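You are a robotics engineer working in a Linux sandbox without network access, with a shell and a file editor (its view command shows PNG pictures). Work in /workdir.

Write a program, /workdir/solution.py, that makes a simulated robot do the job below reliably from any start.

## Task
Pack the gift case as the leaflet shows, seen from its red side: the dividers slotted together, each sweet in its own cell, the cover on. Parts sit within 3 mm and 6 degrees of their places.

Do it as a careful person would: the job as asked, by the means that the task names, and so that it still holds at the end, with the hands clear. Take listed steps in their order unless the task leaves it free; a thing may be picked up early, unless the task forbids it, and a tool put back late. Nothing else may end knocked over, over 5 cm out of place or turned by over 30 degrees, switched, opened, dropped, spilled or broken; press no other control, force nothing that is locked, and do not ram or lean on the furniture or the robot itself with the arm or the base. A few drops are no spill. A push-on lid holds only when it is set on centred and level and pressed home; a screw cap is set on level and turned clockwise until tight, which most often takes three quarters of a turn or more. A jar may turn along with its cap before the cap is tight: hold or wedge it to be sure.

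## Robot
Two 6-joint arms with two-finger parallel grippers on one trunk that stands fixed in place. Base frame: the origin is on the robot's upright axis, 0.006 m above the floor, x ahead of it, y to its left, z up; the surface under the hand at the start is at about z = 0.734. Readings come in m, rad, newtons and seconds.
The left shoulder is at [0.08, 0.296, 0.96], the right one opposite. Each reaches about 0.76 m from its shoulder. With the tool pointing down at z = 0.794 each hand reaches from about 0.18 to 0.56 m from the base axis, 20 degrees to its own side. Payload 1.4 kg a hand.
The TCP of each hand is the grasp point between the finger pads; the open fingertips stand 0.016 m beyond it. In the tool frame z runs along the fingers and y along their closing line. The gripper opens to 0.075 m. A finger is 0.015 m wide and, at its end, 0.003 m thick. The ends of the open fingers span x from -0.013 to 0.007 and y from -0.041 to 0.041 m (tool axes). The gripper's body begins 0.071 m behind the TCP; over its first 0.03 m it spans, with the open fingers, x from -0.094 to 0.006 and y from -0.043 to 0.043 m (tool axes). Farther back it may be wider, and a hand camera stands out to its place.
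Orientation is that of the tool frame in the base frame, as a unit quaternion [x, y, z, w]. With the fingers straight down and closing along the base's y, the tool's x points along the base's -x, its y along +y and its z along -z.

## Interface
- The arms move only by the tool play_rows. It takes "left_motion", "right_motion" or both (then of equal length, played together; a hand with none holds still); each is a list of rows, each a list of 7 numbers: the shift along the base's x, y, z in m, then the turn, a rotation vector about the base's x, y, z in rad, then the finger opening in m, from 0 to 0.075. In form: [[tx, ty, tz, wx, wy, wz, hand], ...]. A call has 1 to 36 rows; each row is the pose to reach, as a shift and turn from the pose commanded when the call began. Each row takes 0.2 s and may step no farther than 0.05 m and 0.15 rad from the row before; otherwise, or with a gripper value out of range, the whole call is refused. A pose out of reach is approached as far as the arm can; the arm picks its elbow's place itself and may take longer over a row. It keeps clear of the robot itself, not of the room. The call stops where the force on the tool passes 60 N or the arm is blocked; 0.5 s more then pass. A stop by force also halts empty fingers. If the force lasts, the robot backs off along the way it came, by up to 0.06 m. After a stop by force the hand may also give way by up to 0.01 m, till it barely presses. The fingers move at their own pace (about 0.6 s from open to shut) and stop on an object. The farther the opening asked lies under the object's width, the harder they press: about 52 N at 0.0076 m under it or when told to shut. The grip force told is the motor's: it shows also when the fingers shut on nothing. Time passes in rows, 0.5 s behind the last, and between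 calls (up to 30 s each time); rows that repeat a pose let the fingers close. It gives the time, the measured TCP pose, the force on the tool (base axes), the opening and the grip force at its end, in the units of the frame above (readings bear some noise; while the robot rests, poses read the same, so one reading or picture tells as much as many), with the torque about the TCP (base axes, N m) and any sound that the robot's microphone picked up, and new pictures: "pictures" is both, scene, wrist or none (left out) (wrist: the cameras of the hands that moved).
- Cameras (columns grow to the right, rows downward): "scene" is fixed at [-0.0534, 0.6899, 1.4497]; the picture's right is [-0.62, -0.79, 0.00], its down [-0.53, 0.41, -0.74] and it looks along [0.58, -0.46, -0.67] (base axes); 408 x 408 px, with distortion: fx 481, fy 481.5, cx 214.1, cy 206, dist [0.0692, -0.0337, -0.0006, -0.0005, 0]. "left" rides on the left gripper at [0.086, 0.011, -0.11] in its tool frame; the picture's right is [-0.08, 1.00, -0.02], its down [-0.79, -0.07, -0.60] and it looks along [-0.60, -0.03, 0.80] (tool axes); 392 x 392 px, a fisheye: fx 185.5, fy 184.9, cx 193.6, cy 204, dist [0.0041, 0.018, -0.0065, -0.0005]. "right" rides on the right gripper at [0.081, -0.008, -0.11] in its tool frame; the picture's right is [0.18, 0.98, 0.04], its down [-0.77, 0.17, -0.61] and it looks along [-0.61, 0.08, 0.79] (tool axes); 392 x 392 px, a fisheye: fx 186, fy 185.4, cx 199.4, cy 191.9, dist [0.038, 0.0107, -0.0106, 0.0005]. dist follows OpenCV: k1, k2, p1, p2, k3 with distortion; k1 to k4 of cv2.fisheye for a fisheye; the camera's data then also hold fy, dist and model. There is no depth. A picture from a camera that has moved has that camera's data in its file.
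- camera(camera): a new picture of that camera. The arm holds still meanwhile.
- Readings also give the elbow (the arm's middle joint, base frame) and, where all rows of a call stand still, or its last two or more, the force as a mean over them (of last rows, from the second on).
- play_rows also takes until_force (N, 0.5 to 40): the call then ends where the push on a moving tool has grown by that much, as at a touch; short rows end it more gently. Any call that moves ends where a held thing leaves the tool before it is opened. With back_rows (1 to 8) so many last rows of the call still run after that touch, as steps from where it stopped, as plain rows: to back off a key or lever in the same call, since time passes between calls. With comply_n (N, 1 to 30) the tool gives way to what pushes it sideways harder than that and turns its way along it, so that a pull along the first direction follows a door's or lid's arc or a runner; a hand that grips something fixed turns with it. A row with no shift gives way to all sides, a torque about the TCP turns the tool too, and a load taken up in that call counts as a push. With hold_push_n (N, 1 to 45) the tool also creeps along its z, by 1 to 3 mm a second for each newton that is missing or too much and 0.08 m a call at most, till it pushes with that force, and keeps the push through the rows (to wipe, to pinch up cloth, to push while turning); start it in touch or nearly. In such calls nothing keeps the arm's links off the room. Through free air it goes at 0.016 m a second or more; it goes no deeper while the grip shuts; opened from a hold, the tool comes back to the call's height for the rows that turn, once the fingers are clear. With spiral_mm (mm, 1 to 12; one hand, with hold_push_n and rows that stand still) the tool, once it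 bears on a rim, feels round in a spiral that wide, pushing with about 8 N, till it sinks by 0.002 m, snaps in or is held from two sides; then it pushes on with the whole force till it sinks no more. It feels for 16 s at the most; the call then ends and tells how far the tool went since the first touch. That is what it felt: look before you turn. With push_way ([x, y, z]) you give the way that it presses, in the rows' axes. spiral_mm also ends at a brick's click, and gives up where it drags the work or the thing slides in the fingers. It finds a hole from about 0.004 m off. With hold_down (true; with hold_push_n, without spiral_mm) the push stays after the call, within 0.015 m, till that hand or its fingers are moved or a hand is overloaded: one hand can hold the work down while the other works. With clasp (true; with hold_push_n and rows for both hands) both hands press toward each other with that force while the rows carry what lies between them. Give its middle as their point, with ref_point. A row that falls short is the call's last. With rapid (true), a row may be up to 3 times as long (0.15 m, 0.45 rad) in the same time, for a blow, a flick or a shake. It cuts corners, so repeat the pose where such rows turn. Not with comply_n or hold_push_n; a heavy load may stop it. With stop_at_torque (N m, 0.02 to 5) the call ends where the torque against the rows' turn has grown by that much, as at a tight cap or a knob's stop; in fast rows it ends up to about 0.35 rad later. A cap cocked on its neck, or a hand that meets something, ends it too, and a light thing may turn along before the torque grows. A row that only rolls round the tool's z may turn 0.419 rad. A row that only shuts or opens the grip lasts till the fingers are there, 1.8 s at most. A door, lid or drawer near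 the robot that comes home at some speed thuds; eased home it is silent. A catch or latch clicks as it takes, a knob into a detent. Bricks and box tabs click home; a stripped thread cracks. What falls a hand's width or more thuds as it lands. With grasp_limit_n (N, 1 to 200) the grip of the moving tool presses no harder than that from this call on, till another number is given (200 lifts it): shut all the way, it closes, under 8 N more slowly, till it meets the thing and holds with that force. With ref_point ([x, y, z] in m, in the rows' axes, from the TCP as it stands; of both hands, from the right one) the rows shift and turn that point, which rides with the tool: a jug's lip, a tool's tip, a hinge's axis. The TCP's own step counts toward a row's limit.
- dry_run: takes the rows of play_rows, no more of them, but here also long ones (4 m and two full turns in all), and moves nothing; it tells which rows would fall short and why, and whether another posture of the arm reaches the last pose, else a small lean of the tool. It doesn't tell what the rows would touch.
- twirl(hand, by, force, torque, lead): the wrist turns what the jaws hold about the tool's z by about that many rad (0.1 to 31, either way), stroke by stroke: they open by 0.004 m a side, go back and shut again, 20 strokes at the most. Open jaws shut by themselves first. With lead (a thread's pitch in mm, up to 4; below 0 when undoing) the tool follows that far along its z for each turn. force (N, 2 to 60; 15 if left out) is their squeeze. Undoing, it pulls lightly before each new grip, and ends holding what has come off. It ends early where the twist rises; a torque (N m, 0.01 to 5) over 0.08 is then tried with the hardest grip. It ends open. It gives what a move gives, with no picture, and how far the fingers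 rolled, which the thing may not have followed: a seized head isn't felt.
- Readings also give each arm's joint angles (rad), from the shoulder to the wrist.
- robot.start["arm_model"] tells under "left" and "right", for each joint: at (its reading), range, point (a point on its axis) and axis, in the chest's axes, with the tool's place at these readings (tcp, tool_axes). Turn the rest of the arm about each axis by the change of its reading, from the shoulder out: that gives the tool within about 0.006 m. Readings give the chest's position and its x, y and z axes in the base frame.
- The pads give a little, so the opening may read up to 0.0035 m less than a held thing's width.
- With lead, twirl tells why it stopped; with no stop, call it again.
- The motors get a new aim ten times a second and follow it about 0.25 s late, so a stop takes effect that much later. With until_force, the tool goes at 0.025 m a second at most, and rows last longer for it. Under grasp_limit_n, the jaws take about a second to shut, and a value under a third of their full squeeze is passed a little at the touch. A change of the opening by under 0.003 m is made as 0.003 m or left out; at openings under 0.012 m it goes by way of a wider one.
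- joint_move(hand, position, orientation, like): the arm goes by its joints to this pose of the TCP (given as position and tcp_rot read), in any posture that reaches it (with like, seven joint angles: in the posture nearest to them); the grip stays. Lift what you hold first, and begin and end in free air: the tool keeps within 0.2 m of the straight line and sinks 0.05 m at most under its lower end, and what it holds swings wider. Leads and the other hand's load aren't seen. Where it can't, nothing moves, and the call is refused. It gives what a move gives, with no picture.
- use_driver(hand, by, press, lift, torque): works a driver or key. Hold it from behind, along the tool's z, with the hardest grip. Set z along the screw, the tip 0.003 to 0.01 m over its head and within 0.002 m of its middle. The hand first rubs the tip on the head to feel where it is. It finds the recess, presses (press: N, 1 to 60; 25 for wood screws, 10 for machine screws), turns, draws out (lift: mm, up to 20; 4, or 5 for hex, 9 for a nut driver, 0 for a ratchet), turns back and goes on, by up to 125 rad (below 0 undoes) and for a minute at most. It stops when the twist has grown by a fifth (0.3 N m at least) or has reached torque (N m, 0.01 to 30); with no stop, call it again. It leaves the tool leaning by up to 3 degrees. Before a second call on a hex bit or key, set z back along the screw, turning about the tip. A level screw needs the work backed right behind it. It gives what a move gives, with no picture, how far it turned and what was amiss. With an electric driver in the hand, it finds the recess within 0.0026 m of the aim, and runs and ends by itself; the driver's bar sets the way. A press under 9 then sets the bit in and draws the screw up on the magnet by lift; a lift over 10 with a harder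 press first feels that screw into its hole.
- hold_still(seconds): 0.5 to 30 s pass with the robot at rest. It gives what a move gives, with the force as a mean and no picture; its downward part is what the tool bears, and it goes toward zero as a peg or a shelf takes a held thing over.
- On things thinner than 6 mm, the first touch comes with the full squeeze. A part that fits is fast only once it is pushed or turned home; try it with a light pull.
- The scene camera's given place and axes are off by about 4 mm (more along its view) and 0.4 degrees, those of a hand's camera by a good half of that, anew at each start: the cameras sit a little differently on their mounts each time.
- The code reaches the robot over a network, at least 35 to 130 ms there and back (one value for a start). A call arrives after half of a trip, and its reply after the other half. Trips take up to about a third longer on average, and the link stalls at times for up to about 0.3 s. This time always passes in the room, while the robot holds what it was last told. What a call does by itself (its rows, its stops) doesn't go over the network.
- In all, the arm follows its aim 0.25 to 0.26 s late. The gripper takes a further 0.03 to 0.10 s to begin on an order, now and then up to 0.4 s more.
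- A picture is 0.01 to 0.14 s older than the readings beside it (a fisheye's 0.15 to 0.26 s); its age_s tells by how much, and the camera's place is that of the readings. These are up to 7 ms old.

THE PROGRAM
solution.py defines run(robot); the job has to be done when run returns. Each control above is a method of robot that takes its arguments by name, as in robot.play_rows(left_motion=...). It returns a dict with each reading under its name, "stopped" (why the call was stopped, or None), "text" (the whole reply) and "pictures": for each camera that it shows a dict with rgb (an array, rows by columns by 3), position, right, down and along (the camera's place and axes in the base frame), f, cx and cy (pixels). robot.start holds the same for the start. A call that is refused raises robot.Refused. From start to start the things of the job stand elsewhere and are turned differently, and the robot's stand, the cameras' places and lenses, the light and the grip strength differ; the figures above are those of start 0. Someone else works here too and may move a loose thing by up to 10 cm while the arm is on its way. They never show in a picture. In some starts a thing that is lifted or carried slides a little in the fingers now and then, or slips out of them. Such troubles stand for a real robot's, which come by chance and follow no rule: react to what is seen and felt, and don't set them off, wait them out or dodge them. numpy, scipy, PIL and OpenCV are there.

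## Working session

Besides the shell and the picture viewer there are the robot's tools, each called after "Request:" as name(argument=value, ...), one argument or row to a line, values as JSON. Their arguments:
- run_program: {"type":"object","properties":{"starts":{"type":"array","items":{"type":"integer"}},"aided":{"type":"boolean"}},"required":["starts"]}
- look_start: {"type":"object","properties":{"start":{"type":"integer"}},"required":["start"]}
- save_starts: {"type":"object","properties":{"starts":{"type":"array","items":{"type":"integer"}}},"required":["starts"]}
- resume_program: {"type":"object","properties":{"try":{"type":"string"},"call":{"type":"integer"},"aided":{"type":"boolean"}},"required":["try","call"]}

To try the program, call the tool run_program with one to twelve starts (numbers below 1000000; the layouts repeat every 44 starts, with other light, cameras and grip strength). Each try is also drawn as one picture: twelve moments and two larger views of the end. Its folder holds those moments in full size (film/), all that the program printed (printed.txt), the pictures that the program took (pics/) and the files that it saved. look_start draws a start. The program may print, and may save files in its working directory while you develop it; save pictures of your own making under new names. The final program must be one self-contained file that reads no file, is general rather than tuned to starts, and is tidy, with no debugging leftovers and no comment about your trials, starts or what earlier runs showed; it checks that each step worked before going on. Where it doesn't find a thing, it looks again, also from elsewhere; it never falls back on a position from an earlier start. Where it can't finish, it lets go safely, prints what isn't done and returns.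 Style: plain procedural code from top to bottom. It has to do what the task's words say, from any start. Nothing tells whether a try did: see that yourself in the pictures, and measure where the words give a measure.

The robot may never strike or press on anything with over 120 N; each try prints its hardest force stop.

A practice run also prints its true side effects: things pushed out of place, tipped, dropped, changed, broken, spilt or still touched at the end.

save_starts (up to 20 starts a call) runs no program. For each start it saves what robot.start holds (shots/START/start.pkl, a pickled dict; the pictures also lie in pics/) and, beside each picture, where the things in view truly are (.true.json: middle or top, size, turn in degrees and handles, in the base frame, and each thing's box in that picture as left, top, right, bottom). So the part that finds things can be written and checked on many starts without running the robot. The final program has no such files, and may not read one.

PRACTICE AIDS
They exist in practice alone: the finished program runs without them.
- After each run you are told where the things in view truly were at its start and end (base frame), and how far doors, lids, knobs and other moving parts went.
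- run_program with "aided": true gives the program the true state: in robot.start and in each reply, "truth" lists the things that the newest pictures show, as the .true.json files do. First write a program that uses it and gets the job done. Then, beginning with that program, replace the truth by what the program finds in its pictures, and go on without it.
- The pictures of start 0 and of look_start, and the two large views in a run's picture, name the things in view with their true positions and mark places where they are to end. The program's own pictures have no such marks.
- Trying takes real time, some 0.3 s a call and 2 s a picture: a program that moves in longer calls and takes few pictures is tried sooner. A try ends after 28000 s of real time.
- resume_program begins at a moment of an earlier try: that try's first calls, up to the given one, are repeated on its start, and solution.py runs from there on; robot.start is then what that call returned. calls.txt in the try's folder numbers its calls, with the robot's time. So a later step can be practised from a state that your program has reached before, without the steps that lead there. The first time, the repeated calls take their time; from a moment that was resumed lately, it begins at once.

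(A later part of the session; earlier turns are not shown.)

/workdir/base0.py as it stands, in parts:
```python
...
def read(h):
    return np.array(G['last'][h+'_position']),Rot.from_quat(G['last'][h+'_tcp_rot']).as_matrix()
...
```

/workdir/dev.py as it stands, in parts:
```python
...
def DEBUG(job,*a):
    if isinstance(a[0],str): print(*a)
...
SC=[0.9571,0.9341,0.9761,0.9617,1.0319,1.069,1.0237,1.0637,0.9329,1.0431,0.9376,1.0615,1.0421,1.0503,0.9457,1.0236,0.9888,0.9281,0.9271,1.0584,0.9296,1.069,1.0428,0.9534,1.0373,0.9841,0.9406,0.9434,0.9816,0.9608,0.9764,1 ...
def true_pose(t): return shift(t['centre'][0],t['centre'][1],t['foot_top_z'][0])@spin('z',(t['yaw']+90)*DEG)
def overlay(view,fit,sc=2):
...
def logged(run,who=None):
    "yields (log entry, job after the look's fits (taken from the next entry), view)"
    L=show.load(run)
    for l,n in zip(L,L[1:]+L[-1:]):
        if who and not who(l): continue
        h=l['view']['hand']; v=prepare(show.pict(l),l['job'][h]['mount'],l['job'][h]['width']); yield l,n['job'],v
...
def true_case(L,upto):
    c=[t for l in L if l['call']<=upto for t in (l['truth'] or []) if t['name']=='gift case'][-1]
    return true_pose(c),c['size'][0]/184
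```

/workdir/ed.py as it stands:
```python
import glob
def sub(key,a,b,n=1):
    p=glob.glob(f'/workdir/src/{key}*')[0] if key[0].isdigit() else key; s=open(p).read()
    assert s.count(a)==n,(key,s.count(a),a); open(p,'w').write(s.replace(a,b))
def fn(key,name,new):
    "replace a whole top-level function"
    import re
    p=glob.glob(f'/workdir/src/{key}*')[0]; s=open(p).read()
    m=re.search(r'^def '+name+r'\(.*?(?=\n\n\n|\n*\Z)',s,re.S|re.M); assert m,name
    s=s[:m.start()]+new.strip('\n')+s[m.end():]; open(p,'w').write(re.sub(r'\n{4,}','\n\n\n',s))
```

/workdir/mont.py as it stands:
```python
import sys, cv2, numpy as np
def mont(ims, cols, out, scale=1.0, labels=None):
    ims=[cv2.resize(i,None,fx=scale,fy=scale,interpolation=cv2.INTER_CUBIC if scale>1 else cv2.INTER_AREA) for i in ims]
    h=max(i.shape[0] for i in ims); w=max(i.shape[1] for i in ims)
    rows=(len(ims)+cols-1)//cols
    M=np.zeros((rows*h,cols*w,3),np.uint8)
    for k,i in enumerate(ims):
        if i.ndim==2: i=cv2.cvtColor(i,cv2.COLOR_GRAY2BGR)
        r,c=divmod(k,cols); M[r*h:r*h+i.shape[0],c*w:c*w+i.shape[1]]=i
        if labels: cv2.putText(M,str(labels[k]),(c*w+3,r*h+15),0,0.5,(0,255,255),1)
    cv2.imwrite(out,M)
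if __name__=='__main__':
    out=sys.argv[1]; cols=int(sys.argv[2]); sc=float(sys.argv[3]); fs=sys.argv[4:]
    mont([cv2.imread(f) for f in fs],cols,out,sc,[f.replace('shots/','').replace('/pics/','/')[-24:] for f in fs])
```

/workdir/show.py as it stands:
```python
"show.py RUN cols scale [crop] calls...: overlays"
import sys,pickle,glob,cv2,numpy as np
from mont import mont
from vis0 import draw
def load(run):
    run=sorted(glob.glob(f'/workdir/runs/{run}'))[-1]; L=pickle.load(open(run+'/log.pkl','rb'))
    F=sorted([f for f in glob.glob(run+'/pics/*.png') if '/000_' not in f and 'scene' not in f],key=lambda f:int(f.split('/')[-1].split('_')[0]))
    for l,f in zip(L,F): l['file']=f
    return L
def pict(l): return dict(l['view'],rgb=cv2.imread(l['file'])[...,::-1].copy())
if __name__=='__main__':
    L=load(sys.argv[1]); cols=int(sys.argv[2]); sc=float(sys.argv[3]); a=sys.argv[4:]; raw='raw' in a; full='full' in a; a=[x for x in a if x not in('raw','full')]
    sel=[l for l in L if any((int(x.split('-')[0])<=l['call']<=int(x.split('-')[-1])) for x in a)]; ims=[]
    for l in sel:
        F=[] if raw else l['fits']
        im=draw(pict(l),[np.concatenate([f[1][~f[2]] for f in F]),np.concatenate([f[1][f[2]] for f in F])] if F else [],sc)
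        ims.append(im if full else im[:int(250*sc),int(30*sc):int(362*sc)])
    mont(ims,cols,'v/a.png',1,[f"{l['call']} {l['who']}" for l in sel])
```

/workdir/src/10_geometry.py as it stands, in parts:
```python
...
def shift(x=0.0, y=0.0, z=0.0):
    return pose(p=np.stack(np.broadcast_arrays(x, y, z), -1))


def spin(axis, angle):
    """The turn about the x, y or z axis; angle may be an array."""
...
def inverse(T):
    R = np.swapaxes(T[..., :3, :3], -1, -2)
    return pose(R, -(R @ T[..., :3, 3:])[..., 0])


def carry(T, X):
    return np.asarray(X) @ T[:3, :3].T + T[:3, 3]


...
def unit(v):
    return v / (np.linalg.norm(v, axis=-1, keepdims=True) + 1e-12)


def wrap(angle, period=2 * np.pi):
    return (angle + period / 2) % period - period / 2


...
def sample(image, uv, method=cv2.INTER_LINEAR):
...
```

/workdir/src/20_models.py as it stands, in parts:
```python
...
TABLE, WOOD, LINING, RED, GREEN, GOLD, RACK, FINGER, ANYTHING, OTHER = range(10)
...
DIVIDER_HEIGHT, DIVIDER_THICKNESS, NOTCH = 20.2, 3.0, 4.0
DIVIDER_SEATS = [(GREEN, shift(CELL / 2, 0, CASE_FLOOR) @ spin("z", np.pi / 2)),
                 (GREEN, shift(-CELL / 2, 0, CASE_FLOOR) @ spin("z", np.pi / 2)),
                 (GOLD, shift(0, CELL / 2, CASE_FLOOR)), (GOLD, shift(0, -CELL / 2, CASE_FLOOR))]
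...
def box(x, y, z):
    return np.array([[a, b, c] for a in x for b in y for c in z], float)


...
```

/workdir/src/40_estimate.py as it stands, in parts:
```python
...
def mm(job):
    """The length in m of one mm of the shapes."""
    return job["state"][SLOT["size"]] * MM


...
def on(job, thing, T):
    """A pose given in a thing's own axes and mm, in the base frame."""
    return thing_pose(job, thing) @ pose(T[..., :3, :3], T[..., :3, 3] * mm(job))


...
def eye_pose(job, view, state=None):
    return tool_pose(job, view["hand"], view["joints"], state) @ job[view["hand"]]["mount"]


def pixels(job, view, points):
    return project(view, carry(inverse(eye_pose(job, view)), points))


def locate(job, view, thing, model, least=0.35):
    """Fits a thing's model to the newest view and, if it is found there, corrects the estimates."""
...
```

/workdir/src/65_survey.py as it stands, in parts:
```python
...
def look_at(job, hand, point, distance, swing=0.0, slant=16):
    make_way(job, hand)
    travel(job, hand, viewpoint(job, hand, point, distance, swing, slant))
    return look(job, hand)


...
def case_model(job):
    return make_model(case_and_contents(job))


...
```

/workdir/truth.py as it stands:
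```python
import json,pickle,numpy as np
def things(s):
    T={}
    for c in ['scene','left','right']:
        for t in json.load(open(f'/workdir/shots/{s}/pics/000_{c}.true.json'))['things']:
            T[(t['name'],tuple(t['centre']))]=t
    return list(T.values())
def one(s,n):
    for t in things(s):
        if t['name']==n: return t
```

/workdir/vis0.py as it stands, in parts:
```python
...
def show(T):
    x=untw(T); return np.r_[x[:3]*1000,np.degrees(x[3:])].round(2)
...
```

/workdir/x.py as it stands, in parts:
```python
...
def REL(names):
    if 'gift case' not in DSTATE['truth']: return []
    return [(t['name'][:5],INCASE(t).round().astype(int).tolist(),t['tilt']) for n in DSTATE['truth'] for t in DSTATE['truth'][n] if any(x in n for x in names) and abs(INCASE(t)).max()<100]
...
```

```bash
cd /workdir && python3 - <<'E'
from ed import *
fn('70','inspect_divider','''def top_plane(job, view, material, seat):
    """The plane (in the seat's axes, mm) through the camera and the lit top of a divider, and how clearly that shows."""
    x, y, place = np.arange(-74, 75, 4), np.arange(-28, 28.1, 0.25), on(job, "case", seat)
    uv = pixels(job, view, carry(place, box(x, y, [DIVIDER_HEIGHT]) * mm(job))).reshape(len(x), len(y), 2)
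    shine = sample(view["looks"], uv) @ {GREEN: [-2.2, 0, 1], GOLD: [0, -0.8, 1]}[material]
    ridge = np.tanh(2 * (shine - np.maximum(np.roll(shine, 14, 1), np.roll(shine, -14, 1)))).clip(-0.2) * sample(view["free"], uv)
    first, last = np.mgrid[14:len(y) - 14, 14:len(y) - 14].reshape(2, -1)
    clear = ridge[np.arange(len(x)), np.linspace(first, last, len(x), axis=1).round().astype(int)].mean(1)
    ends = np.c_[x[[0, -1]], y[[first[clear.argmax()], last[clear.argmax()]]], [DIVIDER_HEIGHT] * 2]
    eye = carry(inverse(place), eye_pose(job, view)[:3, 3]) / mm(job)
    normal = unit(np.cross(*(ends - eye)))
    return np.r_[normal, -normal @ eye], clear.max()


def divider_pose(planes):
    """The pose, in its seat's axes, of the divider whose top lies in both planes."""
    ends = box((-80, 80), [0], [DIVIDER_HEIGHT])
    across = planes[:, 1:3]
    ends[:, 1:] -= np.linalg.solve(across.T @ across + 0.01 * np.eye(2), across.T @ (planes[:, :3] @ ends.T + planes[:, 3:])).T
    _, sideways, upward = unit(ends[1] - ends[0])
    return shift(*ends.mean(0)) @ spin("z", sideways) @ spin("y", -upward) @ shift(z=-DIVIDER_HEIGHT)


def inspect_divider(job, hand, material, seat, distance):
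    """Looks along a seat, then across it; gives the pose in the case (mm) of the divider at or near it, or None."""
    way, sights = carry(inverse(on(job, "case", seat)), job[hand]["links"]["root"]), []
    for angle, slant in ((0, 20), (np.pi / 2, 44)):
        swing = np.clip(wrap(angle - np.arctan2(way[1], way[0]), np.pi), -1, 1)
        view = look_at(job, hand, on(job, "case", seat)[:3, 3], distance, swing, slant)
        locate(job, view, "case", case_model(job))
        sights.append(top_plane(job, view, material, seat))
    planes, clear = map(np.array, zip(*sights))
    DEBUG(job, "inspect", clear, carry(divider_pose(planes), box((-80, 80), [0], [DIVIDER_HEIGHT]))[:, 1:].T.ravel() - [0, 0, 20.2, 20.2], REL(["divider"]))
    return seat @ divider_pose(planes) if clear.min() > 0.3 else None
''')
E
cat > t25.py <<'E'
# offline test of inspect_divider
exec(open('dev.py').read())
np.set_printoptions(precision=1)
for run in sys.argv[1:]:
    run=run.replace('runs/',''); L=show.load(run); txt=open(f'runs/{run}/dbg.txt').read().split('\n')
    calls=[int(l[1:l.index(']')]) for l in txt if '] inspect' in l]; new=any('inspect [' in l for l in txt)
    C=[l['call'] for l in L]; seconds=calls if new else calls[1::2]
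    for c in seconds:
        pair=list(logged(run,lambda l:l['call'] in (c,C[C.index(c)-1])))
        job=pair[0][0]['job']; number=min(set(range(4))-job['packed']); material,seat=DIVIDER_SEATS[number]
        S=[top_plane(j,v,material,seat) for l,j,v in pair]; planes,clear=map(np.array,zip(*S))
        e=carry(divider_pose(planes), box((-80, 80), [0], [DIVIDER_HEIGHT]))[:, 1:].T.ravel() - [0, 0, 20.2, 20.2]
        W,s=true_case(L,c); ts=[(carry(inverse(seat),carry(inverse(W),t['centre'])/s)-[0,0,10.1],t['tilt'],(t['foot_top_z'][1]-W[2,3])/s-26) for t in pair[1][0]['truth'] if 'divider' in t['name'] and 'rack' not in t['name'] and (t['name'][:2]=='gr')==(material==GREEN)]
        t=min(ts,key=lambda t:np.linalg.norm(t[0]))
        absent=[max(top_plane(j,v,*DIVIDER_SEATS[k])[1] for l,j,v in pair) for k in range(number+1,4) if k not in job['packed']]
        print(run[:3],run[9:],c,number,'S' if any(x['cell'] for x in job['sweets']) else '-',' '.join(f'{x:.2f}' for x in clear),e,'true',t[0][1:],t[1],round(t[2],1),f'abs {max(absent):.2f}' if absent else '', 'cond %.2f'%abs(np.linalg.det(planes[:,1:3])))
E
python3 t25.py runs/022_start*
```

```text
022 0 63 0 - 0.58 0.29 [-0.9 -0.9 -3.6 -4.1] true [-1.3 -1.3] 0 -0.9 abs 0.04 cond 0.71
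022 0 96 1 - 0.17 0.20 [ 0.3  0.3 -3.3 -5. ] true [ 0.2 -1.3] 1 -0.9 abs 0.14 cond 0.73
022 0 124 2 - 0.82 0.18 [-1.8 -2.  -4.4 -6.1] true [ 0.2 -1.3] 0 -0.9 abs 0.01 cond 0.73
022 0 157 3 - 0.92 0.34 [ 3.1  3.6 -7.1 -6.8] true [-1.3 -1.3] 0 -0.9  cond 0.71
022 2 78 0 - 0.18 0.15 [ 1.2 -1.6 -3.7 -4.9] true [ 0.5 -0.6] 0 -0.4 abs 0.07 cond 0.26
022 2 110 1 - 0.90 0.16 [ 1.   1.3 -5.1 -4.3] true [ 0.6 -0.6] 0 -0.4 abs 0.13 cond 0.67
022 2 142 2 - 0.91 0.10 [ 0.4  0.7 -3.1 -2.7] true [-1.4 -0.6] 0 -0.4 abs 0.10 cond 0.79
022 2 174 3 - 0.92 0.17 [ 0.  -0.5 -1.  -1.9] true [ 0.5 -0.6] 0 -0.4  cond 0.67
022 2 690 2 S 0.98 0.54 [ 3.9  0.7 -3.9 -3.9] true [ 0.5 -0.6] 0 -0.4  cond 0.75
022 2 694 3 S 0.98 0.52 [ 4.  -0.8 -6.  -5.5] true [ 0.4 -0.6] 0 -0.4  cond 0.65
022 2 722 3 S 0.96 0.41 [-0.3 -0.8 -2.5 -1.6] true [ 0.5 -0.6] 0 -0.4  cond 0.88
022 2 749 3 S 0.95 0.31 [ 1.6  2.1 -3.9 -3.9] true [ 0.5 -0.6] 0 -0.4  cond 0.84
022 2 778 3 S 0.97 0.48 [-0.1 -0.  -1.6 -0.6] true [ 1.5 -0.6] 0 -0.4  cond 0.74
022 20 67 0 - 0.22 0.09 [ 0.7  1.5 -5.4 -4.9] true [-1.  -0.8] 0 -0.2 abs 0.04 cond 0.73
022 20 100 1 - 0.14 0.20 [ 0.4  2.8 -4.5 -1.9] true [-0.1 -0.8] 0 -0.2 abs 0.09 cond 0.74
022 20 131 2 - 0.85 0.14 [-4.4 -6.1 -0.6  2.2] true [-0.1 -0.8] 0 -0.2 abs 0.00 cond 0.77
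022 20 161 3 - 0.81 0.13 [-3.4 -5.6 -1.   3.3] true [-1.  -0.8] 0 -0.2  cond 0.77
022 20 479 2 S 0.95 0.61 [ 2.6  1.  -1.7 -2.2] true [ 1.  -0.8] 0 -0.2  cond 0.73
022 20 483 3 S 0.95 0.42 [-1.3 -6.8 -0.5  1.5] true [ 0.1 -0.8] 1 -0.2  cond 0.77
022 20 510 3 S 0.92 0.52 [-1.9 -4.3 -0.9  0.4] true [-1.  -0.8] 0 -0.2  cond 0.77
022 25 66 0 - 0.12 0.19 [ 0.5  1.  -4.7 -4.2] true [ 0.5 -0.7] 0 -0.6 abs 0.06 cond 0.73
022 25 145 1 - 0.35 0.33 [ 0.8 -0.2 -4.6 -5.3] true [-0.5 -0.7] 0 -0.6 abs 0.15 cond 0.74
022 25 173 2 - 0.64 0.14 [ 0.5  1.  -0.6 -2. ] true [ 0.4 -0.7] 0 -0.6 abs 0.03 cond 0.76
022 25 202 3 - 0.75 0.27 [ 0.5 -0.   0.  -0.4] true [ 0.4 -0.7] 0 -0.6  cond 0.76
022 25 679 2 S 0.91 0.78 [-1.4 -4.9 -2.9 -5.2] true [-1.5 -0.7] 3 -0.6  cond 0.74
022 25 683 3 S 0.91 0.72 [-1.2 -3.6 -1.5 -1.9] true [-0.5 -0.7] 0 -0.6  cond 0.75
022 34 68 0 - 0.43 0.10 [-0.3 -0.5 -4.6 -4.1] true [ 0.4 -0.6] 0 -0.3 abs 0.07 cond 0.65
022 34 98 1 - 0.08 0.09 [ 1.8  5.3 -3.  -1.1] true [ 0.5 -0.6] 0 -0.3 abs 0.18 cond 0.72
022 34 128 2 - 0.65 0.19 [ 0.3 -0.3  0.2 -0.6] true [ 1.6 -0.6] 0 -0.3 abs 0.06 cond 0.77
022 34 157 3 - 0.70 0.21 [ 2.5  2.5 -2.  -2.2] true [ 0.4 -0.6] 0 -0.3  cond 0.74
022 34 527 2 S 0.90 0.66 [ 0.5 -1.  -0.7  0.4] true [ 0.6 -0.6] 2 -0.3  cond 0.77
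022 34 531 3 S 0.90 0.61 [-0.2 -1.  -2.1 -1.6] true [-0.6 -0.6] 0 -0.3  cond 0.76
022 36 65 0 - 0.45 0.22 [ 0.8 -0.  -2.3 -2.6] true [ 0.1 -0.4] 0 -1.2 abs 0.05 cond 0.16
022 36 96 1 - 0.80 0.24 [4.  4.  0.4 0.4] true [ 0.9 -0.4] 0 -1.2 abs 0.11 cond 0.65
022 36 126 2 - 0.91 0.16 [ 0.   0.  -0.9 -1.1] true [ 0.9 -0.4] 0 -1.2 abs 0.06 cond 0.81
022 36 161 3 - 0.78 0.04 [-0.2 -2.8 -0.7 -0.4] true [ 0.1 -0.4] 0 -1.2  cond 0.80
022 36 489 2 S 0.95 0.70 [-0.9 -2.3 -3.4 -5.1] true [-0.1 -0.4] 5 -0.2  cond 0.77
022 36 520 2 S 0.95 0.47 [-3.  -4.  -2.2 -2.8] true [ 0.8 -0.4] 0 -1.2  cond 0.77
022 36 525 3 S 0.91 0.29 [ 2.2  2.2 -1.6 -1.2] true [ 0.  -0.4] 3 -0.2  cond 0.80
022 36 561 3 S 0.95 0.26 [-2.7 -3.5 -2.5 -3.2] true [ 1.1 -0.4] 0 -1.2  cond 0.83
022 36 594 3 S 0.92 0.23 [-4.  -4.9 -3.5 -4.5] true [ 0.1 -0.4] 0 -1.2  cond 0.80
022 36 624 3 S 0.96 0.22 [-2.2 -3.  -2.1 -2.6] true [ 0.  -0.4] 0 -1.2  cond 0.87
022 36 680 3 S 0.95 0.33 [-2.8 -2.2 -1.7 -2. ] true [ 0.  -0.4] 0 -1.2  cond 0.83
022 7 68 0 - 0.82 0.07 [-1.2  0.5 -5.9 -3.9] true [-0.1 -0.9] 0 -0.7 abs 0.06 cond 0.59
022 7 107 1 - 0.47 0.18 [ 0.4 -0.8 -2.4 -4.9] true [ 0.1 -0.9] 0 -0.7 abs 0.13 cond 0.71
022 7 143 2 - 0.83 0.07 [ 0.9  0.9 -6.6 -5.6] true [ 1.1 -0.9] 0 -0.7 abs 0.05 cond 0.74
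022 7 177 3 - 0.88 0.13 [ 0.2 -0.4 -4.  -3.3] true [ 0.8 -0.9] 0 -0.7  cond 0.75
022 7 494 2 S 0.97 0.75 [ 0.3 -1.8 -2.9 -3.8] true [ 0.1 -0.9] 3 -0.7  cond 0.75
022 7 498 3 S 0.97 0.53 [-1.  -1.8 -1.8 -2.5] true [-0.1 -0.9] 0 -0.7  cond 0.73
022 9 64 0 - 0.54 0.13 [ 0.1  0.6 -6.3 -6.3] true [ 0.2 -0.6] 0 -0.1 abs 0.07 cond 0.67
022 9 95 1 - 0.23 0.15 [ 0.9  0.9 -4.2 -4.9] true [-0.3 -0.6] 0 -0.1 abs 0.14 cond 0.73
022 9 127 2 - 0.69 0.04 [ 2.   2.8 -1.6 -4.5] true [ 0.7 -0.6] 0 -0.1 abs 0.04 cond 0.73
022 9 158 3 - 0.70 0.05 [ 1.3  0.5 -3.2 -4.7] true [ 1.3 -0.6] 0 -0.1  cond 0.74
022 9 557 2 S 0.94 0.51 [ 0.6 -2.1 -0.   0.4] true [ 0.7 -0.6] 0 -0.1  cond 0.78
022 9 561 3 S 0.94 0.49 [ 0.3 -1.8 -2.1 -1.6] true [ 0.3 -0.6] 0 -0.1  cond 0.76
```

```bash
cd /workdir && ls src && cat src/70_dividers.py
```

```text
00_head.py
10_geometry.py
20_models.py
30_edges.py
40_estimate.py
50_motion.py
60_search.py
65_survey.py
70_dividers.py
80_sweets.py
85_cover.py
90_run.py
# ---------------------------------------------------------------- dividers

def plan_divider(job, source, seat):
    """Chooses hand and grip so that both places are within reach with as little lean of the divider as can be."""
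    pitch, offset, side, lean = np.meshgrid(np.arange(-20, 36, 5) * DEG, np.array([-54, 0, 54]) * mm(job),
                                            [0, np.pi], np.arange(-24, 25) * DEG, indexing="ij")
    hold = shift(offset, 0, DIVIDER_HEIGHT * mm(job) - 9 * MM) @ pointing(0, pitch) @ shift(z=-FINGERTIP)
    plans = []
    for hand in HANDS:
        costs = []
        for place, weight in ((source, 1.5), (seat, 1.0)):
            tools = place @ spin("z", side) @ spin("x", lean) @ hold
            room = np.min([joints_at(job, hand, shift(z=z) @ tools)[1] for z in (-0.005, 0.04)], 0)
            cost = weight * np.abs(lean) / DEG + 150 * np.maximum(0.02 - room, 0) + 1000 * (room < 0.005)
            costs.append(cost.reshape(*cost.shape[:2], -1))
        total = costs[0].min(2) + costs[1].min(2) + (np.abs(pitch - 5 * DEG) / (20 * DEG) + 40 * np.abs(offset))[..., 0, 0]
        best = np.unravel_index(total.argmin(), total.shape)
        ways = [(side[best].flat[cost[best].argmin()], lean[best].flat[cost[best].argmin()]) for cost in costs]
        plans.append((total[best], hand, hold[best][0, 0], ways))
    cost, hand, hold, ways = min(plans, key=lambda plan: plan[0])
    DEBUG(job, "plan", hand, cost, SIX(hold), np.degrees(ways).ravel())
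    if cost >= 1000:
        raise Trouble("a divider or its place is out of reach")
    return hand, hold, ways


def divider_leeway(along, across, up, roll, tilt, yaw):
    return np.diag(1 / np.r_[np.array([along, across, up]) * MM, np.array([roll, tilt, yaw]) * DEG] ** 2)


def in_jaws(held):
    """The nearest pose of a divider that lies flat between the fingers."""
    across = np.array([0, np.sign(held[1, 1]), 0])
    along = unit(held[:3, 0] * [1, 0, 1])
    return pose(np.c_[along, across, np.cross(along, across)], held[:3, 3] * [1, 0, 1])


def take_divider(job, hand, thing, source, lean, hold):
    """Grips the divider that stands at source in the rack or case and lifts it; gives its pose in tool axes."""
    def grasp(height):
        return shift(z=height) @ on(job, thing, source) @ spin("x", lean) @ hold

    scene = rack_model(job) if thing == "rack" else case_model(job)
    opening = 0.013 if any(in_case(job, sweet["point"]) for sweet in job["sweets"]) else 0.02
    travel(job, hand, grasp(0.06), opening=opening)
    if not locate(job, look(job, hand), thing, scene):
        return None
    glide(job, hand, [grasp(0.02)])
    if not locate(job, look(job, hand), thing, scene):
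        return None
    glide(job, hand, [grasp(0)], 0.005)
    steer(job, hand, grasp(0), (1.5 * MM, 1 * MM, 0.8 * DEG))
    if not seize(job, hand, 200, 1 * MM, 4.5 * MM):
        let_go(job, hand, opening)
        return None
    locate(job, look(job, hand), thing, scene)
    held = in_jaws(inverse(tool_pose(job, hand)) @ on(job, thing, source))
    glide(job, hand, [grasp(0.012)], 0.002)
    glide(job, hand, [grasp(0.06)])
    return held


def watch_divider(job, hand, material, model, held):
    """Looks at the divider in the hand and at the case under it; gives its pose in tool axes, or None if it is gone."""
    if not job[hand]["holding"]:
        return None
    view = look(job, hand)
    fit = fit_held(job, view, model, in_jaws(held), divider_leeway(2, 0.4, 0.6, 0.4, 0.4, 0.4))
    held = fit["pose"] if fit["share"] > 0.3 else held
    job[hand]["load"] = [carry(held, corners * mm(job)) for corners, _ in divider_solids(material)]
    locate(job, past_load(job, view), "case", case_model(job))
    return held


def fitting(job, hand, material, held, seat, lean):
    """What the steps of an insertion have in common. Its x axis points to the end of the divider that goes in first."""
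    pivot = shift(z=DIVIDER_HEIGHT / 2 * mm(job) * (material == GOLD))
    fits = [{"hand": hand, "half": DIVIDER_LENGTH[material] / 2 * mm(job), "lean": pivot @ spin("x", way * lean) @ inverse(pivot),
             "seat": on(job, "case", seat) @ spin("z", angle), "held": held @ spin("z", angle), "trim": 0.0}
            for way, angle in ((1, 0), (-1, np.pi))]
    rooms = [joints_at(job, hand, tool_for(fit, np.array([0, 0, 0, 15, 27]) * MM))[1] for fit in fits]
    outward = [fit["seat"][:3, 0] @ unit(fit["seat"][:3, 3] - job[hand]["links"]["root"]) for fit in fits]
    return fits[np.argmax(np.minimum(rooms, 0.008) + 0.1 * MM * np.array(outward))]


def tool_for(fit, offsets):
    """The tool pose for five offsets of a divider from its seat: along it, sideways at both ends, upward at both ends."""
    along, y1, y2, z1, z2 = np.moveaxis(offsets, -1, 0)
    tilts = spin("z", (y1 - y2) / 2 / fit["half"]) @ spin("y", (z2 - z1) / 2 / fit["half"]) @ fit["lean"]
    return fit["seat"] @ shift(along, (y1 + y2) / 2, (z1 + z2) / 2) @ tilts @ inverse(fit["held"])


def offsets_of(job, fit, joints=None):
    T = inverse(fit["seat"]) @ tool_pose(job, fit["hand"], joints) @ fit["held"]
    ends = T[..., :3, 3:] + T[..., :3, :1] * [fit["half"], -fit["half"]]
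    return np.concatenate([T[..., :1, 3], ends[..., 1, :], ends[..., 2, :]], -1)


def work_in(job, fit, offsets, forces=(0, 0, 0, 0, 0), sway=(0, 0, 0, 0, 0)):
    """Aims at five offsets (mm), adds forces (N) along them and sways to and fro (mm); gives the offsets reached.

    Where friction leaves the part out of line, a sideways force is built up until it is in line again.
    """
    hand = fit["hand"]
    slopes = (offsets_of(job, fit, job[hand]["joints"] + 1e-5 * np.eye(6)) - offsets_of(job, fit)) / 1e-5
    swing = np.outer(np.interp(np.arange(25 if np.any(sway) else 1), [0, 6, 18, 24], [0, 1, -1, 0]), sway)
    for run_up in (7, 3, 3, 3, 3, 3):
        pushes = forces + swing / 3 + fit["trim"] * np.array([0, 1, 1, 0, 0])
        path = joints_at(job, hand, tool_for(fit, (offsets + swing) * MM))[0] + pushes @ slopes.T / JOINT_STIFFNESS
        play(job, hand, np.r_[np.linspace(aimed_joints(job, hand), path[0], run_up)[1:-1], path])
        now, swing = offsets_of(job, fit) / MM, swing[:1]
        DEBUG(job, "now" if abs(now[1:3].mean()) < 1.8 else "  off", np.array(offsets), np.array(sway), fit["trim"], now)
        if abs(now[1:3].mean()) < 1.8:
            break
        fit["trim"] = np.clip(fit["trim"] - 0.06 * now[1:3].mean(), -2.5, 2.5)
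    return now


def enter_grooves(job, fit, deeper=0):
    """Slides the leading end along the wall into its groove, then the other end over the rim into its own."""
    rim = (CASE_TOP - CASE_FLOOR) * mm(job) / MM
    low = rim - np.clip(0.7 / (abs(fit["lean"][2, 1]) + 0.01), 3, 9) - deeper
    work_in(job, fit, [-5, 0, 0, rim + 3, rim + 15])
    steer(job, fit["hand"], tool_for(fit, np.array([-5, 0, 0, low, rim + 6]) * MM), (1.5 * MM, 1 * MM, 0.6 * DEG), 4)
    DEBUG(job, "now", offsets_of(job, fit) / MM)
    for wide in (1.8, 2.4, 3):
        rode_over = work_in(job, fit, [0, 0, 0, low, rim + 5], [1.4, 0, 0, 0, 0], [0, wide, wide / 3, 0, 0])[0] > 7.5
        if rode_over:
            return deeper < 5 and enter_grooves(job, fit, deeper + 2.5)
        if work_in(job, fit, [0.5, 0, 0, low, rim - 3], [0.8, 0, 0, 0, -1], [0, 0, wide, 0, 0])[3:].max() < rim - 2.5:
            return True
    return False


def enter_notches(job, fit):
    """Slides the tilted divider lengthwise until it straddles the two below it, then sideways into their notches."""
    top = DIVIDER_HEIGHT * mm(job) / MM
    work_in(job, fit, [-3, 0, 0, top + 4, top + 14])
    steer(job, fit["hand"], tool_for(fit, np.array([-3, 0, 0, top - 3, top + 7]) * MM), (1.5 * MM, 1.5 * MM, 0.6 * DEG), 3)
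    DEBUG(job, "now", offsets_of(job, fit) / MM)
    for wide in (2, 3, 4, 5):
        now = work_in(job, fit, [0, 0, 0, top - 8, top], [0.5, 0, 0, -1.2, -0.6], [wide, 0, 0, 0, 0])
        if now[3:].mean() < top - 4.5:
            break
    else:
        return False
    for sway in ((2.5, 2.5), (5, 3), (3, 5), (6, 6)):
        now = work_in(job, fit, [0, 0, 0, top / 2 - 5, top / 2 - 1], [0.5, 0, 0, -1, -1], [0, *sway, 0, 0])
        if now[3:].mean() < top / 2 - 4.5:
            return True
    return False


def push_home(job, fit):
    """Pushes a divider down as far as its lean allows, and tells whether it then stands in line with its seat."""
    goal = max((CASE_TOP - CASE_FLOOR) * mm(job) / MM - 1 / (abs(fit["lean"][2, 1]) + 0.01), 0)
    now = offsets_of(job, fit) / MM
    for wide in (0, 0, 1, 1, 2, 3):
        level = max(now[3:].mean() - 7, goal)
        now = work_in(job, fit, [0, 0, 0, level, level], [0, 0, 0, -1, -1], [wide / 2, wide, wide, 0, 0])
        if now[3:].max() < goal + 2 and abs(now[1:3]).max() < 3.5:
            return True
    return False


def divider_in(job, view, slot):
    """The material of the divider in a slot of the rack, or None: its top shows, or it hides the slot's dark line."""
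    def looks(y, z, x=range(-75, 76, 5)):
        points = carry(place, box(x, y, [z]) * mm(job))
        return np.median(sample(view["looks"], pixels(job, view, points)).reshape(len(x), len(y), 3), 0)

    place = on(job, "rack", slot_pose(slot))
    red, blue, bright = (looks(range(-3, 4), DIVIDER_HEIGHT) - looks([0], RACK_SEAT, (-96, -93, 93, 96))).T
    slanting = abs(unit(carry(inverse(place), eye_pose(job, view)[:3, 3])[1:])[0]) > 0.45
    hidden = slanting and looks((-5, 5), RACK_SEAT)[:, 2].min() - looks((-1, 0, 1), RACK_SEAT)[:, 2].min() < 0.35
    return GREEN if red.min() < -0.33 else GOLD if hidden or np.minimum(-blue, bright - blue).max() > 0.15 else None


def spot_rack(job, hand, swing):
    """Finds the rack afresh and reads which divider stands in each slot. Tells whether it was about where it should be."""
    expected, slots = thing_pose(job, "rack")[:3, 3], range(len(RACK_SLOTS))
    view = look_at(job, hand, expected, 0.22, swing, 24)
    job["racked"] = dict.fromkeys(slots, OTHER)
    if not find(job, [view], "rack", rack_model(job), centre=expected, reach=0.13):
        find(job, look_round(job), "rack", rack_model(job))
        return False
    job["racked"] = {slot: divider_in(job, view, slot) for slot in slots if divider_in(job, view, slot)}
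    DEBUG(job, "slots", job["racked"])
    return np.linalg.norm(thing_pose(job, "rack")[:3, 3] - expected) < 0.04


def top_plane(job, view, material, seat):
    """The plane (in the seat's axes, mm) through the camera and the lit top of a divider, and how clearly that shows."""
    x, y, place = np.arange(-74, 75, 4), np.arange(-28, 28.1, 0.25), on(job, "case", seat)
    uv = pixels(job, view, carry(place, box(x, y, [DIVIDER_HEIGHT]) * mm(job))).reshape(len(x), len(y), 2)
    shine = sample(view["looks"], uv) @ {GREEN: [-2.2, 0, 1], GOLD: [0, -0.8, 1]}[material]
    ridge = np.tanh(2 * (shine - np.maximum(np.roll(shine, 14, 1), np.roll(shine, -14, 1)))).clip(-0.2) * sample(view["free"], uv)
    first, last = np.mgrid[14:len(y) - 14, 14:len(y) - 14].reshape(2, -1)
    clear = ridge[np.arange(len(x)), np.linspace(first, last, len(x), axis=1).round().astype(int)].mean(1)
    ends = np.c_[x[[0, -1]], y[[first[clear.argmax()], last[clear.argmax()]]], [DIVIDER_HEIGHT] * 2]
    eye = carry(inverse(place), eye_pose(job, view)[:3, 3]) / mm(job)
    normal = unit(np.cross(*(ends - eye)))
    return np.r_[normal, -normal @ eye], clear.max()


def divider_pose(planes):
    """The pose, in its seat's axes, of the divider whose top lies in both planes."""
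    ends = box((-80, 80), [0], [DIVIDER_HEIGHT])
    across = planes[:, 1:3]
    ends[:, 1:] -= np.linalg.solve(across.T @ across + 0.01 * np.eye(2), across.T @ (planes[:, :3] @ ends.T + planes[:, 3:])).T
    _, sideways, upward = unit(ends[1] - ends[0])
    return shift(*ends.mean(0)) @ spin("z", sideways) @ spin("y", -upward) @ shift(z=-DIVIDER_HEIGHT)


def inspect_divider(job, hand, material, seat, distance):
    """Looks along a seat, then across it; gives the pose in the case (mm) of the divider at or near it, or None."""
    way, sights = carry(inverse(on(job, "case", seat)), job[hand]["links"]["root"]), []
    for angle, slant in ((0, 20), (np.pi / 2, 44)):
        swing = np.clip(wrap(angle - np.arctan2(way[1], way[0]), np.pi), -1, 1)
        view = look_at(job, hand, on(job, "case", seat)[:3, 3], distance, swing, slant)
        locate(job, view, "case", case_model(job))
        sights.append(top_plane(job, view, material, seat))
    planes, clear = map(np.array, zip(*sights))
    DEBUG(job, "inspect", clear, carry(divider_pose(planes), box((-80, 80), [0], [DIVIDER_HEIGHT]))[:, 1:].T.ravel() - [0, 0, 20.2, 20.2], REL(["divider"]))
    return seat @ divider_pose(planes) if clear.min() > 0.3 else None


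def is_home(seat, standing):
    ends = box((-80, 80), [0], [DIVIDER_HEIGHT / 2])
    return abs(carry(inverse(seat) @ standing, ends) - ends).max() < 3


def insert_divider(job, hand, material, held, seat, lean):
    """Carries a divider to the case and works it in. One that had to be held leaning drops home when it is let go."""
    model = make_model(divider_solids(material), 2, ANYTHING)
    travel(job, hand, on(job, "case", seat) @ shift(z=0.06) @ spin("x", lean) @ inverse(held))
    for attempt in range(10):
        glide(job, hand, [on(job, "case", seat) @ shift(z=0.036) @ spin("x", lean) @ inverse(held)], 0.003)
        held = watch_divider(job, hand, material, model, held)
        if held is None:
            break
        DEBUG(job, "try")
        fit = fitting(job, hand, material, held, seat, lean)
        entered = enter_grooves(job, fit) if material == GREEN else enter_notches(job, fit)
        DEBUG(job, "result", entered, REL(["divider"]))
        if entered and push_home(job, fit):
            break
    let_go(job, hand, 0.013)


def pack_divider(job, number):
    """Slots a divider in. Once it has left the rack, it is looked for in the case first, and set right if need be."""
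    material, seat = DIVIDER_SEATS[number]
    taken = number in job["packed"]
    job["packed"].discard(number)
    needed = sum(DIVIDER_SEATS[k][0] == material for k in range(len(DIVIDER_SEATS)) if k not in job["packed"])
    hand = plan_divider(job, on(job, "rack", slot_pose(1)), on(job, "case", seat))[0]
    for attempt in range(10):
        thing, source = "case", inspect_divider(job, hand, material, seat, 0.17 + 0.02 * (attempt % 3)) if taken else None
        if source is None:
            spotted = spot_rack(job, hand, (0, 0.6, -0.6)[attempt % 3])
            slots = [slot for slot in job["racked"] if spotted and job["racked"][slot] == material]
            if len(slots) < (needed if taken else 1):
                continue
            job["visited"].append(min(slots, key=job["visited"].count))
            thing, source = "rack", slot_pose(job["visited"][-1])
        elif is_home(seat, source):
            job["packed"].add(number)
            return
        hand, hold, ((side, lean), (seat_side, seat_lean)) = plan_divider(job, on(job, thing, source), on(job, "case", seat))
        make_way(job, hand)
        held = take_divider(job, hand, thing, source @ spin("z", side), lean, hold)
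        if held is not None:
            taken = True
            insert_divider(job, hand, material, held, seat @ spin("z", seat_side), seat_lean)
    raise Trouble("a divider could not be found, taken or slotted in")
```

```bash
cd /workdir && cat src/85_cover.py src/90_run.py && cat build.sh x.py
```

```text
# ---------------------------------------------------------------- the cover

def cover_hold(job, pitch):
    return shift(z=(COVER_TOP - 5) * mm(job)) @ pointing(0, pitch) @ shift(z=8 * MM - FINGERTIP)


def plan_cover(job, source, hands=HANDS):
    """The best way to carry the cover by its knob: its cost, the hand, the tool's pose on the cover, and its seat."""
    pitch, yaw, quarter = np.meshgrid(np.arange(10, 57, 2) * DEG, np.arange(0, 360, 5) * DEG, np.arange(4) * np.pi / 2, indexing="ij")
    hold, seat = spin("z", yaw) @ cover_hold(job, pitch), shift(z=COVER_SEAT) @ spin("z", quarter)
    plans = []
    for hand in hands:
        cost = ((pitch / DEG - 22) / 15) ** 2
        for tools in (source @ hold, on(job, "case", seat) @ hold):
            joints, room = joints_at(job, hand, tools)
            room = np.minimum(room, joints_at(job, hand, shift(z=0.05) @ tools)[1])
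            twist = abs(joints[..., 4] - np.pi / 2) + 0.3 * abs(joints[..., 5])
            cost = cost + twist + 200 * np.maximum(0.03 - room, 0) + 1000 * (room < 0.004)
        best = np.unravel_index(cost.argmin(), cost.shape)
        plans.append((cost[best], hand, hold[best], seat[best]))
    return min(plans, key=lambda plan: plan[0])


def spot_cover(job, hand, model):
    """Looks at the cover from two sides and makes it the item. Tells whether it was found about where it should be."""
    def view_from(swing, slant):
        view = look_at(job, hand, job["cover"] + [0, 0, floor + 0.03], 0.195, swing, slant)
        if inside:
            locate(job, view, "case", case_model(job), 0.25)
        return view

    inside = in_case(job, job["cover"])
    floor = COVER_SEAT * mm(job) * inside
    view = view_from(0.7, 16)
    score, x, y, _ = search(job, [view], "cover", job["cover"], 0.14, floor=floor)[0]
    DEBUG(job, "cover", score, x, y)
    if score < 0.4 and not inside:
        job["cover"][:2] = search(job, look_round(job), "cover")[0, 1:3]
        return False
    if score >= 0.4:
        moved, job["cover"][:2] = np.linalg.norm(job["cover"][:2] - [x, y]), (x, y)
        if moved > 0.03:
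            return False
    _, x, y, yaw = search(job, [view], "band", job["cover"], 0.012, floor=floor)[0]
    place = [*job["cover"][:2], floor, place_of(job, "case")[3]] if inside else [x, y, floor, yaw]
    suppose(job, "item", place, [5 * MM, 5 * MM, 4 * MM * inside, 2 * DEG])
    return locate(job, view, "item", model) and locate(job, view_from(-0.7, 44 if inside else 16), "item", model)


def take_cover(job, hand, model, hold):
    """Grips the cover by its knob and lifts it; gives its pose in tool axes, or None."""
    def grasp(height):
        return shift(z=height) @ thing_pose(job, "item") @ hold

    travel(job, hand, grasp(0.06), opening=0.045)
    for height in (0.025, 0.002):
        glide(job, hand, [grasp(height)], 0.005)
        if not locate(job, look(job, hand), "item", model, 0.3):
            rise(job, hand, 0.05)
            return None
    steer(job, hand, grasp(0), (1.2 * MM, 1.2 * MM, 0.8 * DEG))
    if not seize(job, hand, 30, 20 * mm(job), 30 * mm(job)):
        let_go(job, hand, 0.045)
        return None
    held = inverse(tool_pose(job, hand)) @ thing_pose(job, "item")
    glide(job, hand, [grasp(0.06 - place_of(job, "item")[2])], 0.005)
    return held


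def watch_cover(job, hand, model, held):
    """Looks at the cover in the hand and at the case through it; gives its pose in tool axes, or None if it is gone."""
    if not job[hand]["holding"]:
        return None
    view = look(job, hand)
    fit = fit_held(job, view, model, held, leeway(1.2 * MM, 1 * DEG, [0, 0, COVER_TOP * MM]))
    locate(job, view, "case", case_model(job), 0.25)
    return fit["pose"] if fit["share"] > 0.4 else held


def seat_cover(job, hand, held, seat):
    """Lowers the cover onto the rim, rocks it until it slips over, and presses it home."""
    fit = {"hand": hand, "half": CASE_OUTER * mm(job), "lean": np.eye(4), "seat": on(job, "case", seat), "held": held, "trim": 0.0}
    rim = (CASE_TOP - COVER_SEAT) * mm(job) / MM
    steer(job, hand, tool_for(fit, np.array([0, 0, 0, rim + 5, rim + 5]) * MM), (0.8 * MM, 3 * MM, 0.5 * DEG))
    ease(job, hand, tool_for(fit, np.array([0, 0, 0, 2, 2]) * MM))
    DEBUG(job, "now", offsets_of(job, fit) / MM)
    for sway in ((0, 0, 0), (3, 0, 0), (0, 3, 3), (0, 3, -3), (4, 4, 4), (4, -4, -4), (0, 5, -5)):
        if work_in(job, fit, [0, 0, 0, 0, 0], [0, 0, 0, -1, -1], [*sway, 0, 0])[3:].mean() < 1.5:
            return work_in(job, fit, [0, 0, 0, 0, 0], [0, 0, 0, -5, -5])[3:].mean() < 1.5
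    return False


def lay_cover(job, hand, model, held, seat):
    """Carries the cover to the case and seats it, unless it slips out on the way."""
    def over(height):
        return shift(z=height) @ on(job, "case", seat) @ inverse(held)

    for attempt in range(4):
        if not job[hand]["holding"]:
            return
        if attempt == 0:
            travel(job, hand, over(0.04))
        else:
            glide(job, hand, [over(0.024)])
        job["cover"][:2] = (tool_pose(job, hand) @ held)[:2, 3]
        held = watch_cover(job, hand, model, held)
        DEBUG(job, "try")
        if held is None or attempt and seat_cover(job, hand, held, seat):
            return


def put_cover(job):
    model = make_model(cover_solids(), 4, ANYTHING)
    for attempt in range(8):
        hand = plan_cover(job, shift(*job["cover"]))[1]
        if not spot_cover(job, hand, model):
            continue
        off = place_of(job, "item") - place_of(job, "case") - [0, 0, COVER_SEAT * mm(job), 0]
        DEBUG(job, "result", off * [1000, 1000, 1000, 57.3], REL(["cover"]))
        if abs(off[:3]).max() < 2.5 * MM and abs(wrap(off[3], np.pi / 2)) < 2 * DEG:
            return
        cost, _, hold, seat = plan_cover(job, thing_pose(job, "item"), [hand])
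        DEBUG(job, "plan", hand, cost, SIX(hold))
        held = take_cover(job, hand, model, hold) if cost < 1000 else None
        if held is not None:
            lay_cover(job, hand, model, held, seat)
            let_go(job, hand, 0.045)
    raise Trouble("the cover could not be found, reached or seated")


# ---------------------------------------------------------------- the job

def pack_row(job, row):
    """Fills a row, beginning at the end away from the loose sweets."""
    tray = np.mean([sweet["point"] for sweet in job["sweets"]], 0)
    for column in sorted(range(3), key=lambda column: -np.linalg.norm(cell_point(job, (row, column)) - tray)):
        pack_sweet(job, (row, column), 1.7 * MM)


def check_packing(job):
    """Looks once more at all that later steps may have disturbed, and sets it right."""
    for number, (material, _) in enumerate(DIVIDER_SEATS):
        if material == GOLD:
            pack_divider(job, number)
    for cell in np.ndindex(3, 3):
        pack_sweet(job, cell, 2.3 * MM)


def set_down(job, hand):
    """Lowers whatever a hand still holds until it touches, and lets go."""
    if job[hand]["holding"]:
        drop = tool_pose(job, hand)[2, 3] - job["state"][SLOT["table"]] - 0.025
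        glide(job, hand, [shift(z=-drop) @ tool_pose(job, hand)], 0.004, until_force=5)
        let_go(job, hand, job[hand]["width"] + 0.012)


def run(robot):
    job = begin(robot)
    steps = [("finding the parts", survey, ())]
    steps += [(f"{'green' if seat[0] == GREEN else 'gold'} divider", pack_divider, (number,)) for number, seat in enumerate(DIVIDER_SEATS)]
    steps += [(f"{name} row of sweets", pack_row, (row,)) for row, name in ((2, "back"), (1, "middle"), (0, "front"))]
    steps += [("last check of the packing", check_packing, ()), ("cover", put_cover, ())]
    for done, (_, step, arguments) in enumerate(steps):
        DEBUG(job, "STEP", _)
        try:
            step(job, *arguments)
        except (Trouble, robot.Refused) as trouble:
            print(f"Stopped: {trouble}. Not done: {', '.join(name for name, _, _ in steps[done:])}.")
            break
    for hand in HANDS:
        set_down(job, hand)
        park(job, hand)
    DEBUG(job, "END", REL([""]))
#!/bin/bash
# build.sh dev [extra files] | final
cd /workdir
if [ "$1" = final ]; then cat src/[0-9]*.py | grep -v '^ *DEBUG(' > solution.py; else shift; cat src/[0-9]*.py "$@" dbg.py > solution.py; fi
python3 -m py_compile solution.py && wc -l solution.py
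def TRUE(n,k=0): return DSTATE['truth'][n][k]
def INCASE(t):
    c=TRUE('gift case'); W=shift(*c['centre'][:2],c['foot_top_z'][0])@spin('z',(c['yaw']+90)*DEG); return carry(inverse(W),t['centre'])/(c['size'][0]/184)
def REL(names):
    if 'gift case' not in DSTATE['truth']: return []
    return [(t['name'][:5],INCASE(t).round().astype(int).tolist(),t['tilt']) for n in DSTATE['truth'] for t in DSTATE['truth'][n] if any(x in n for x in names) and abs(INCASE(t)).max()<100]
def NEAR(p):
    if 'gift case' not in DSTATE['truth']: return ''
    t=min([t for n in DSTATE['truth'] for t in DSTATE['truth'][n] if n[:3] in ('bee','pun','jam','rum','mar')],key=lambda t:np.linalg.norm(t['centre']-p)); return (t['name'][:5],INCASE(t).round(1).tolist(),t['tilt'])
```

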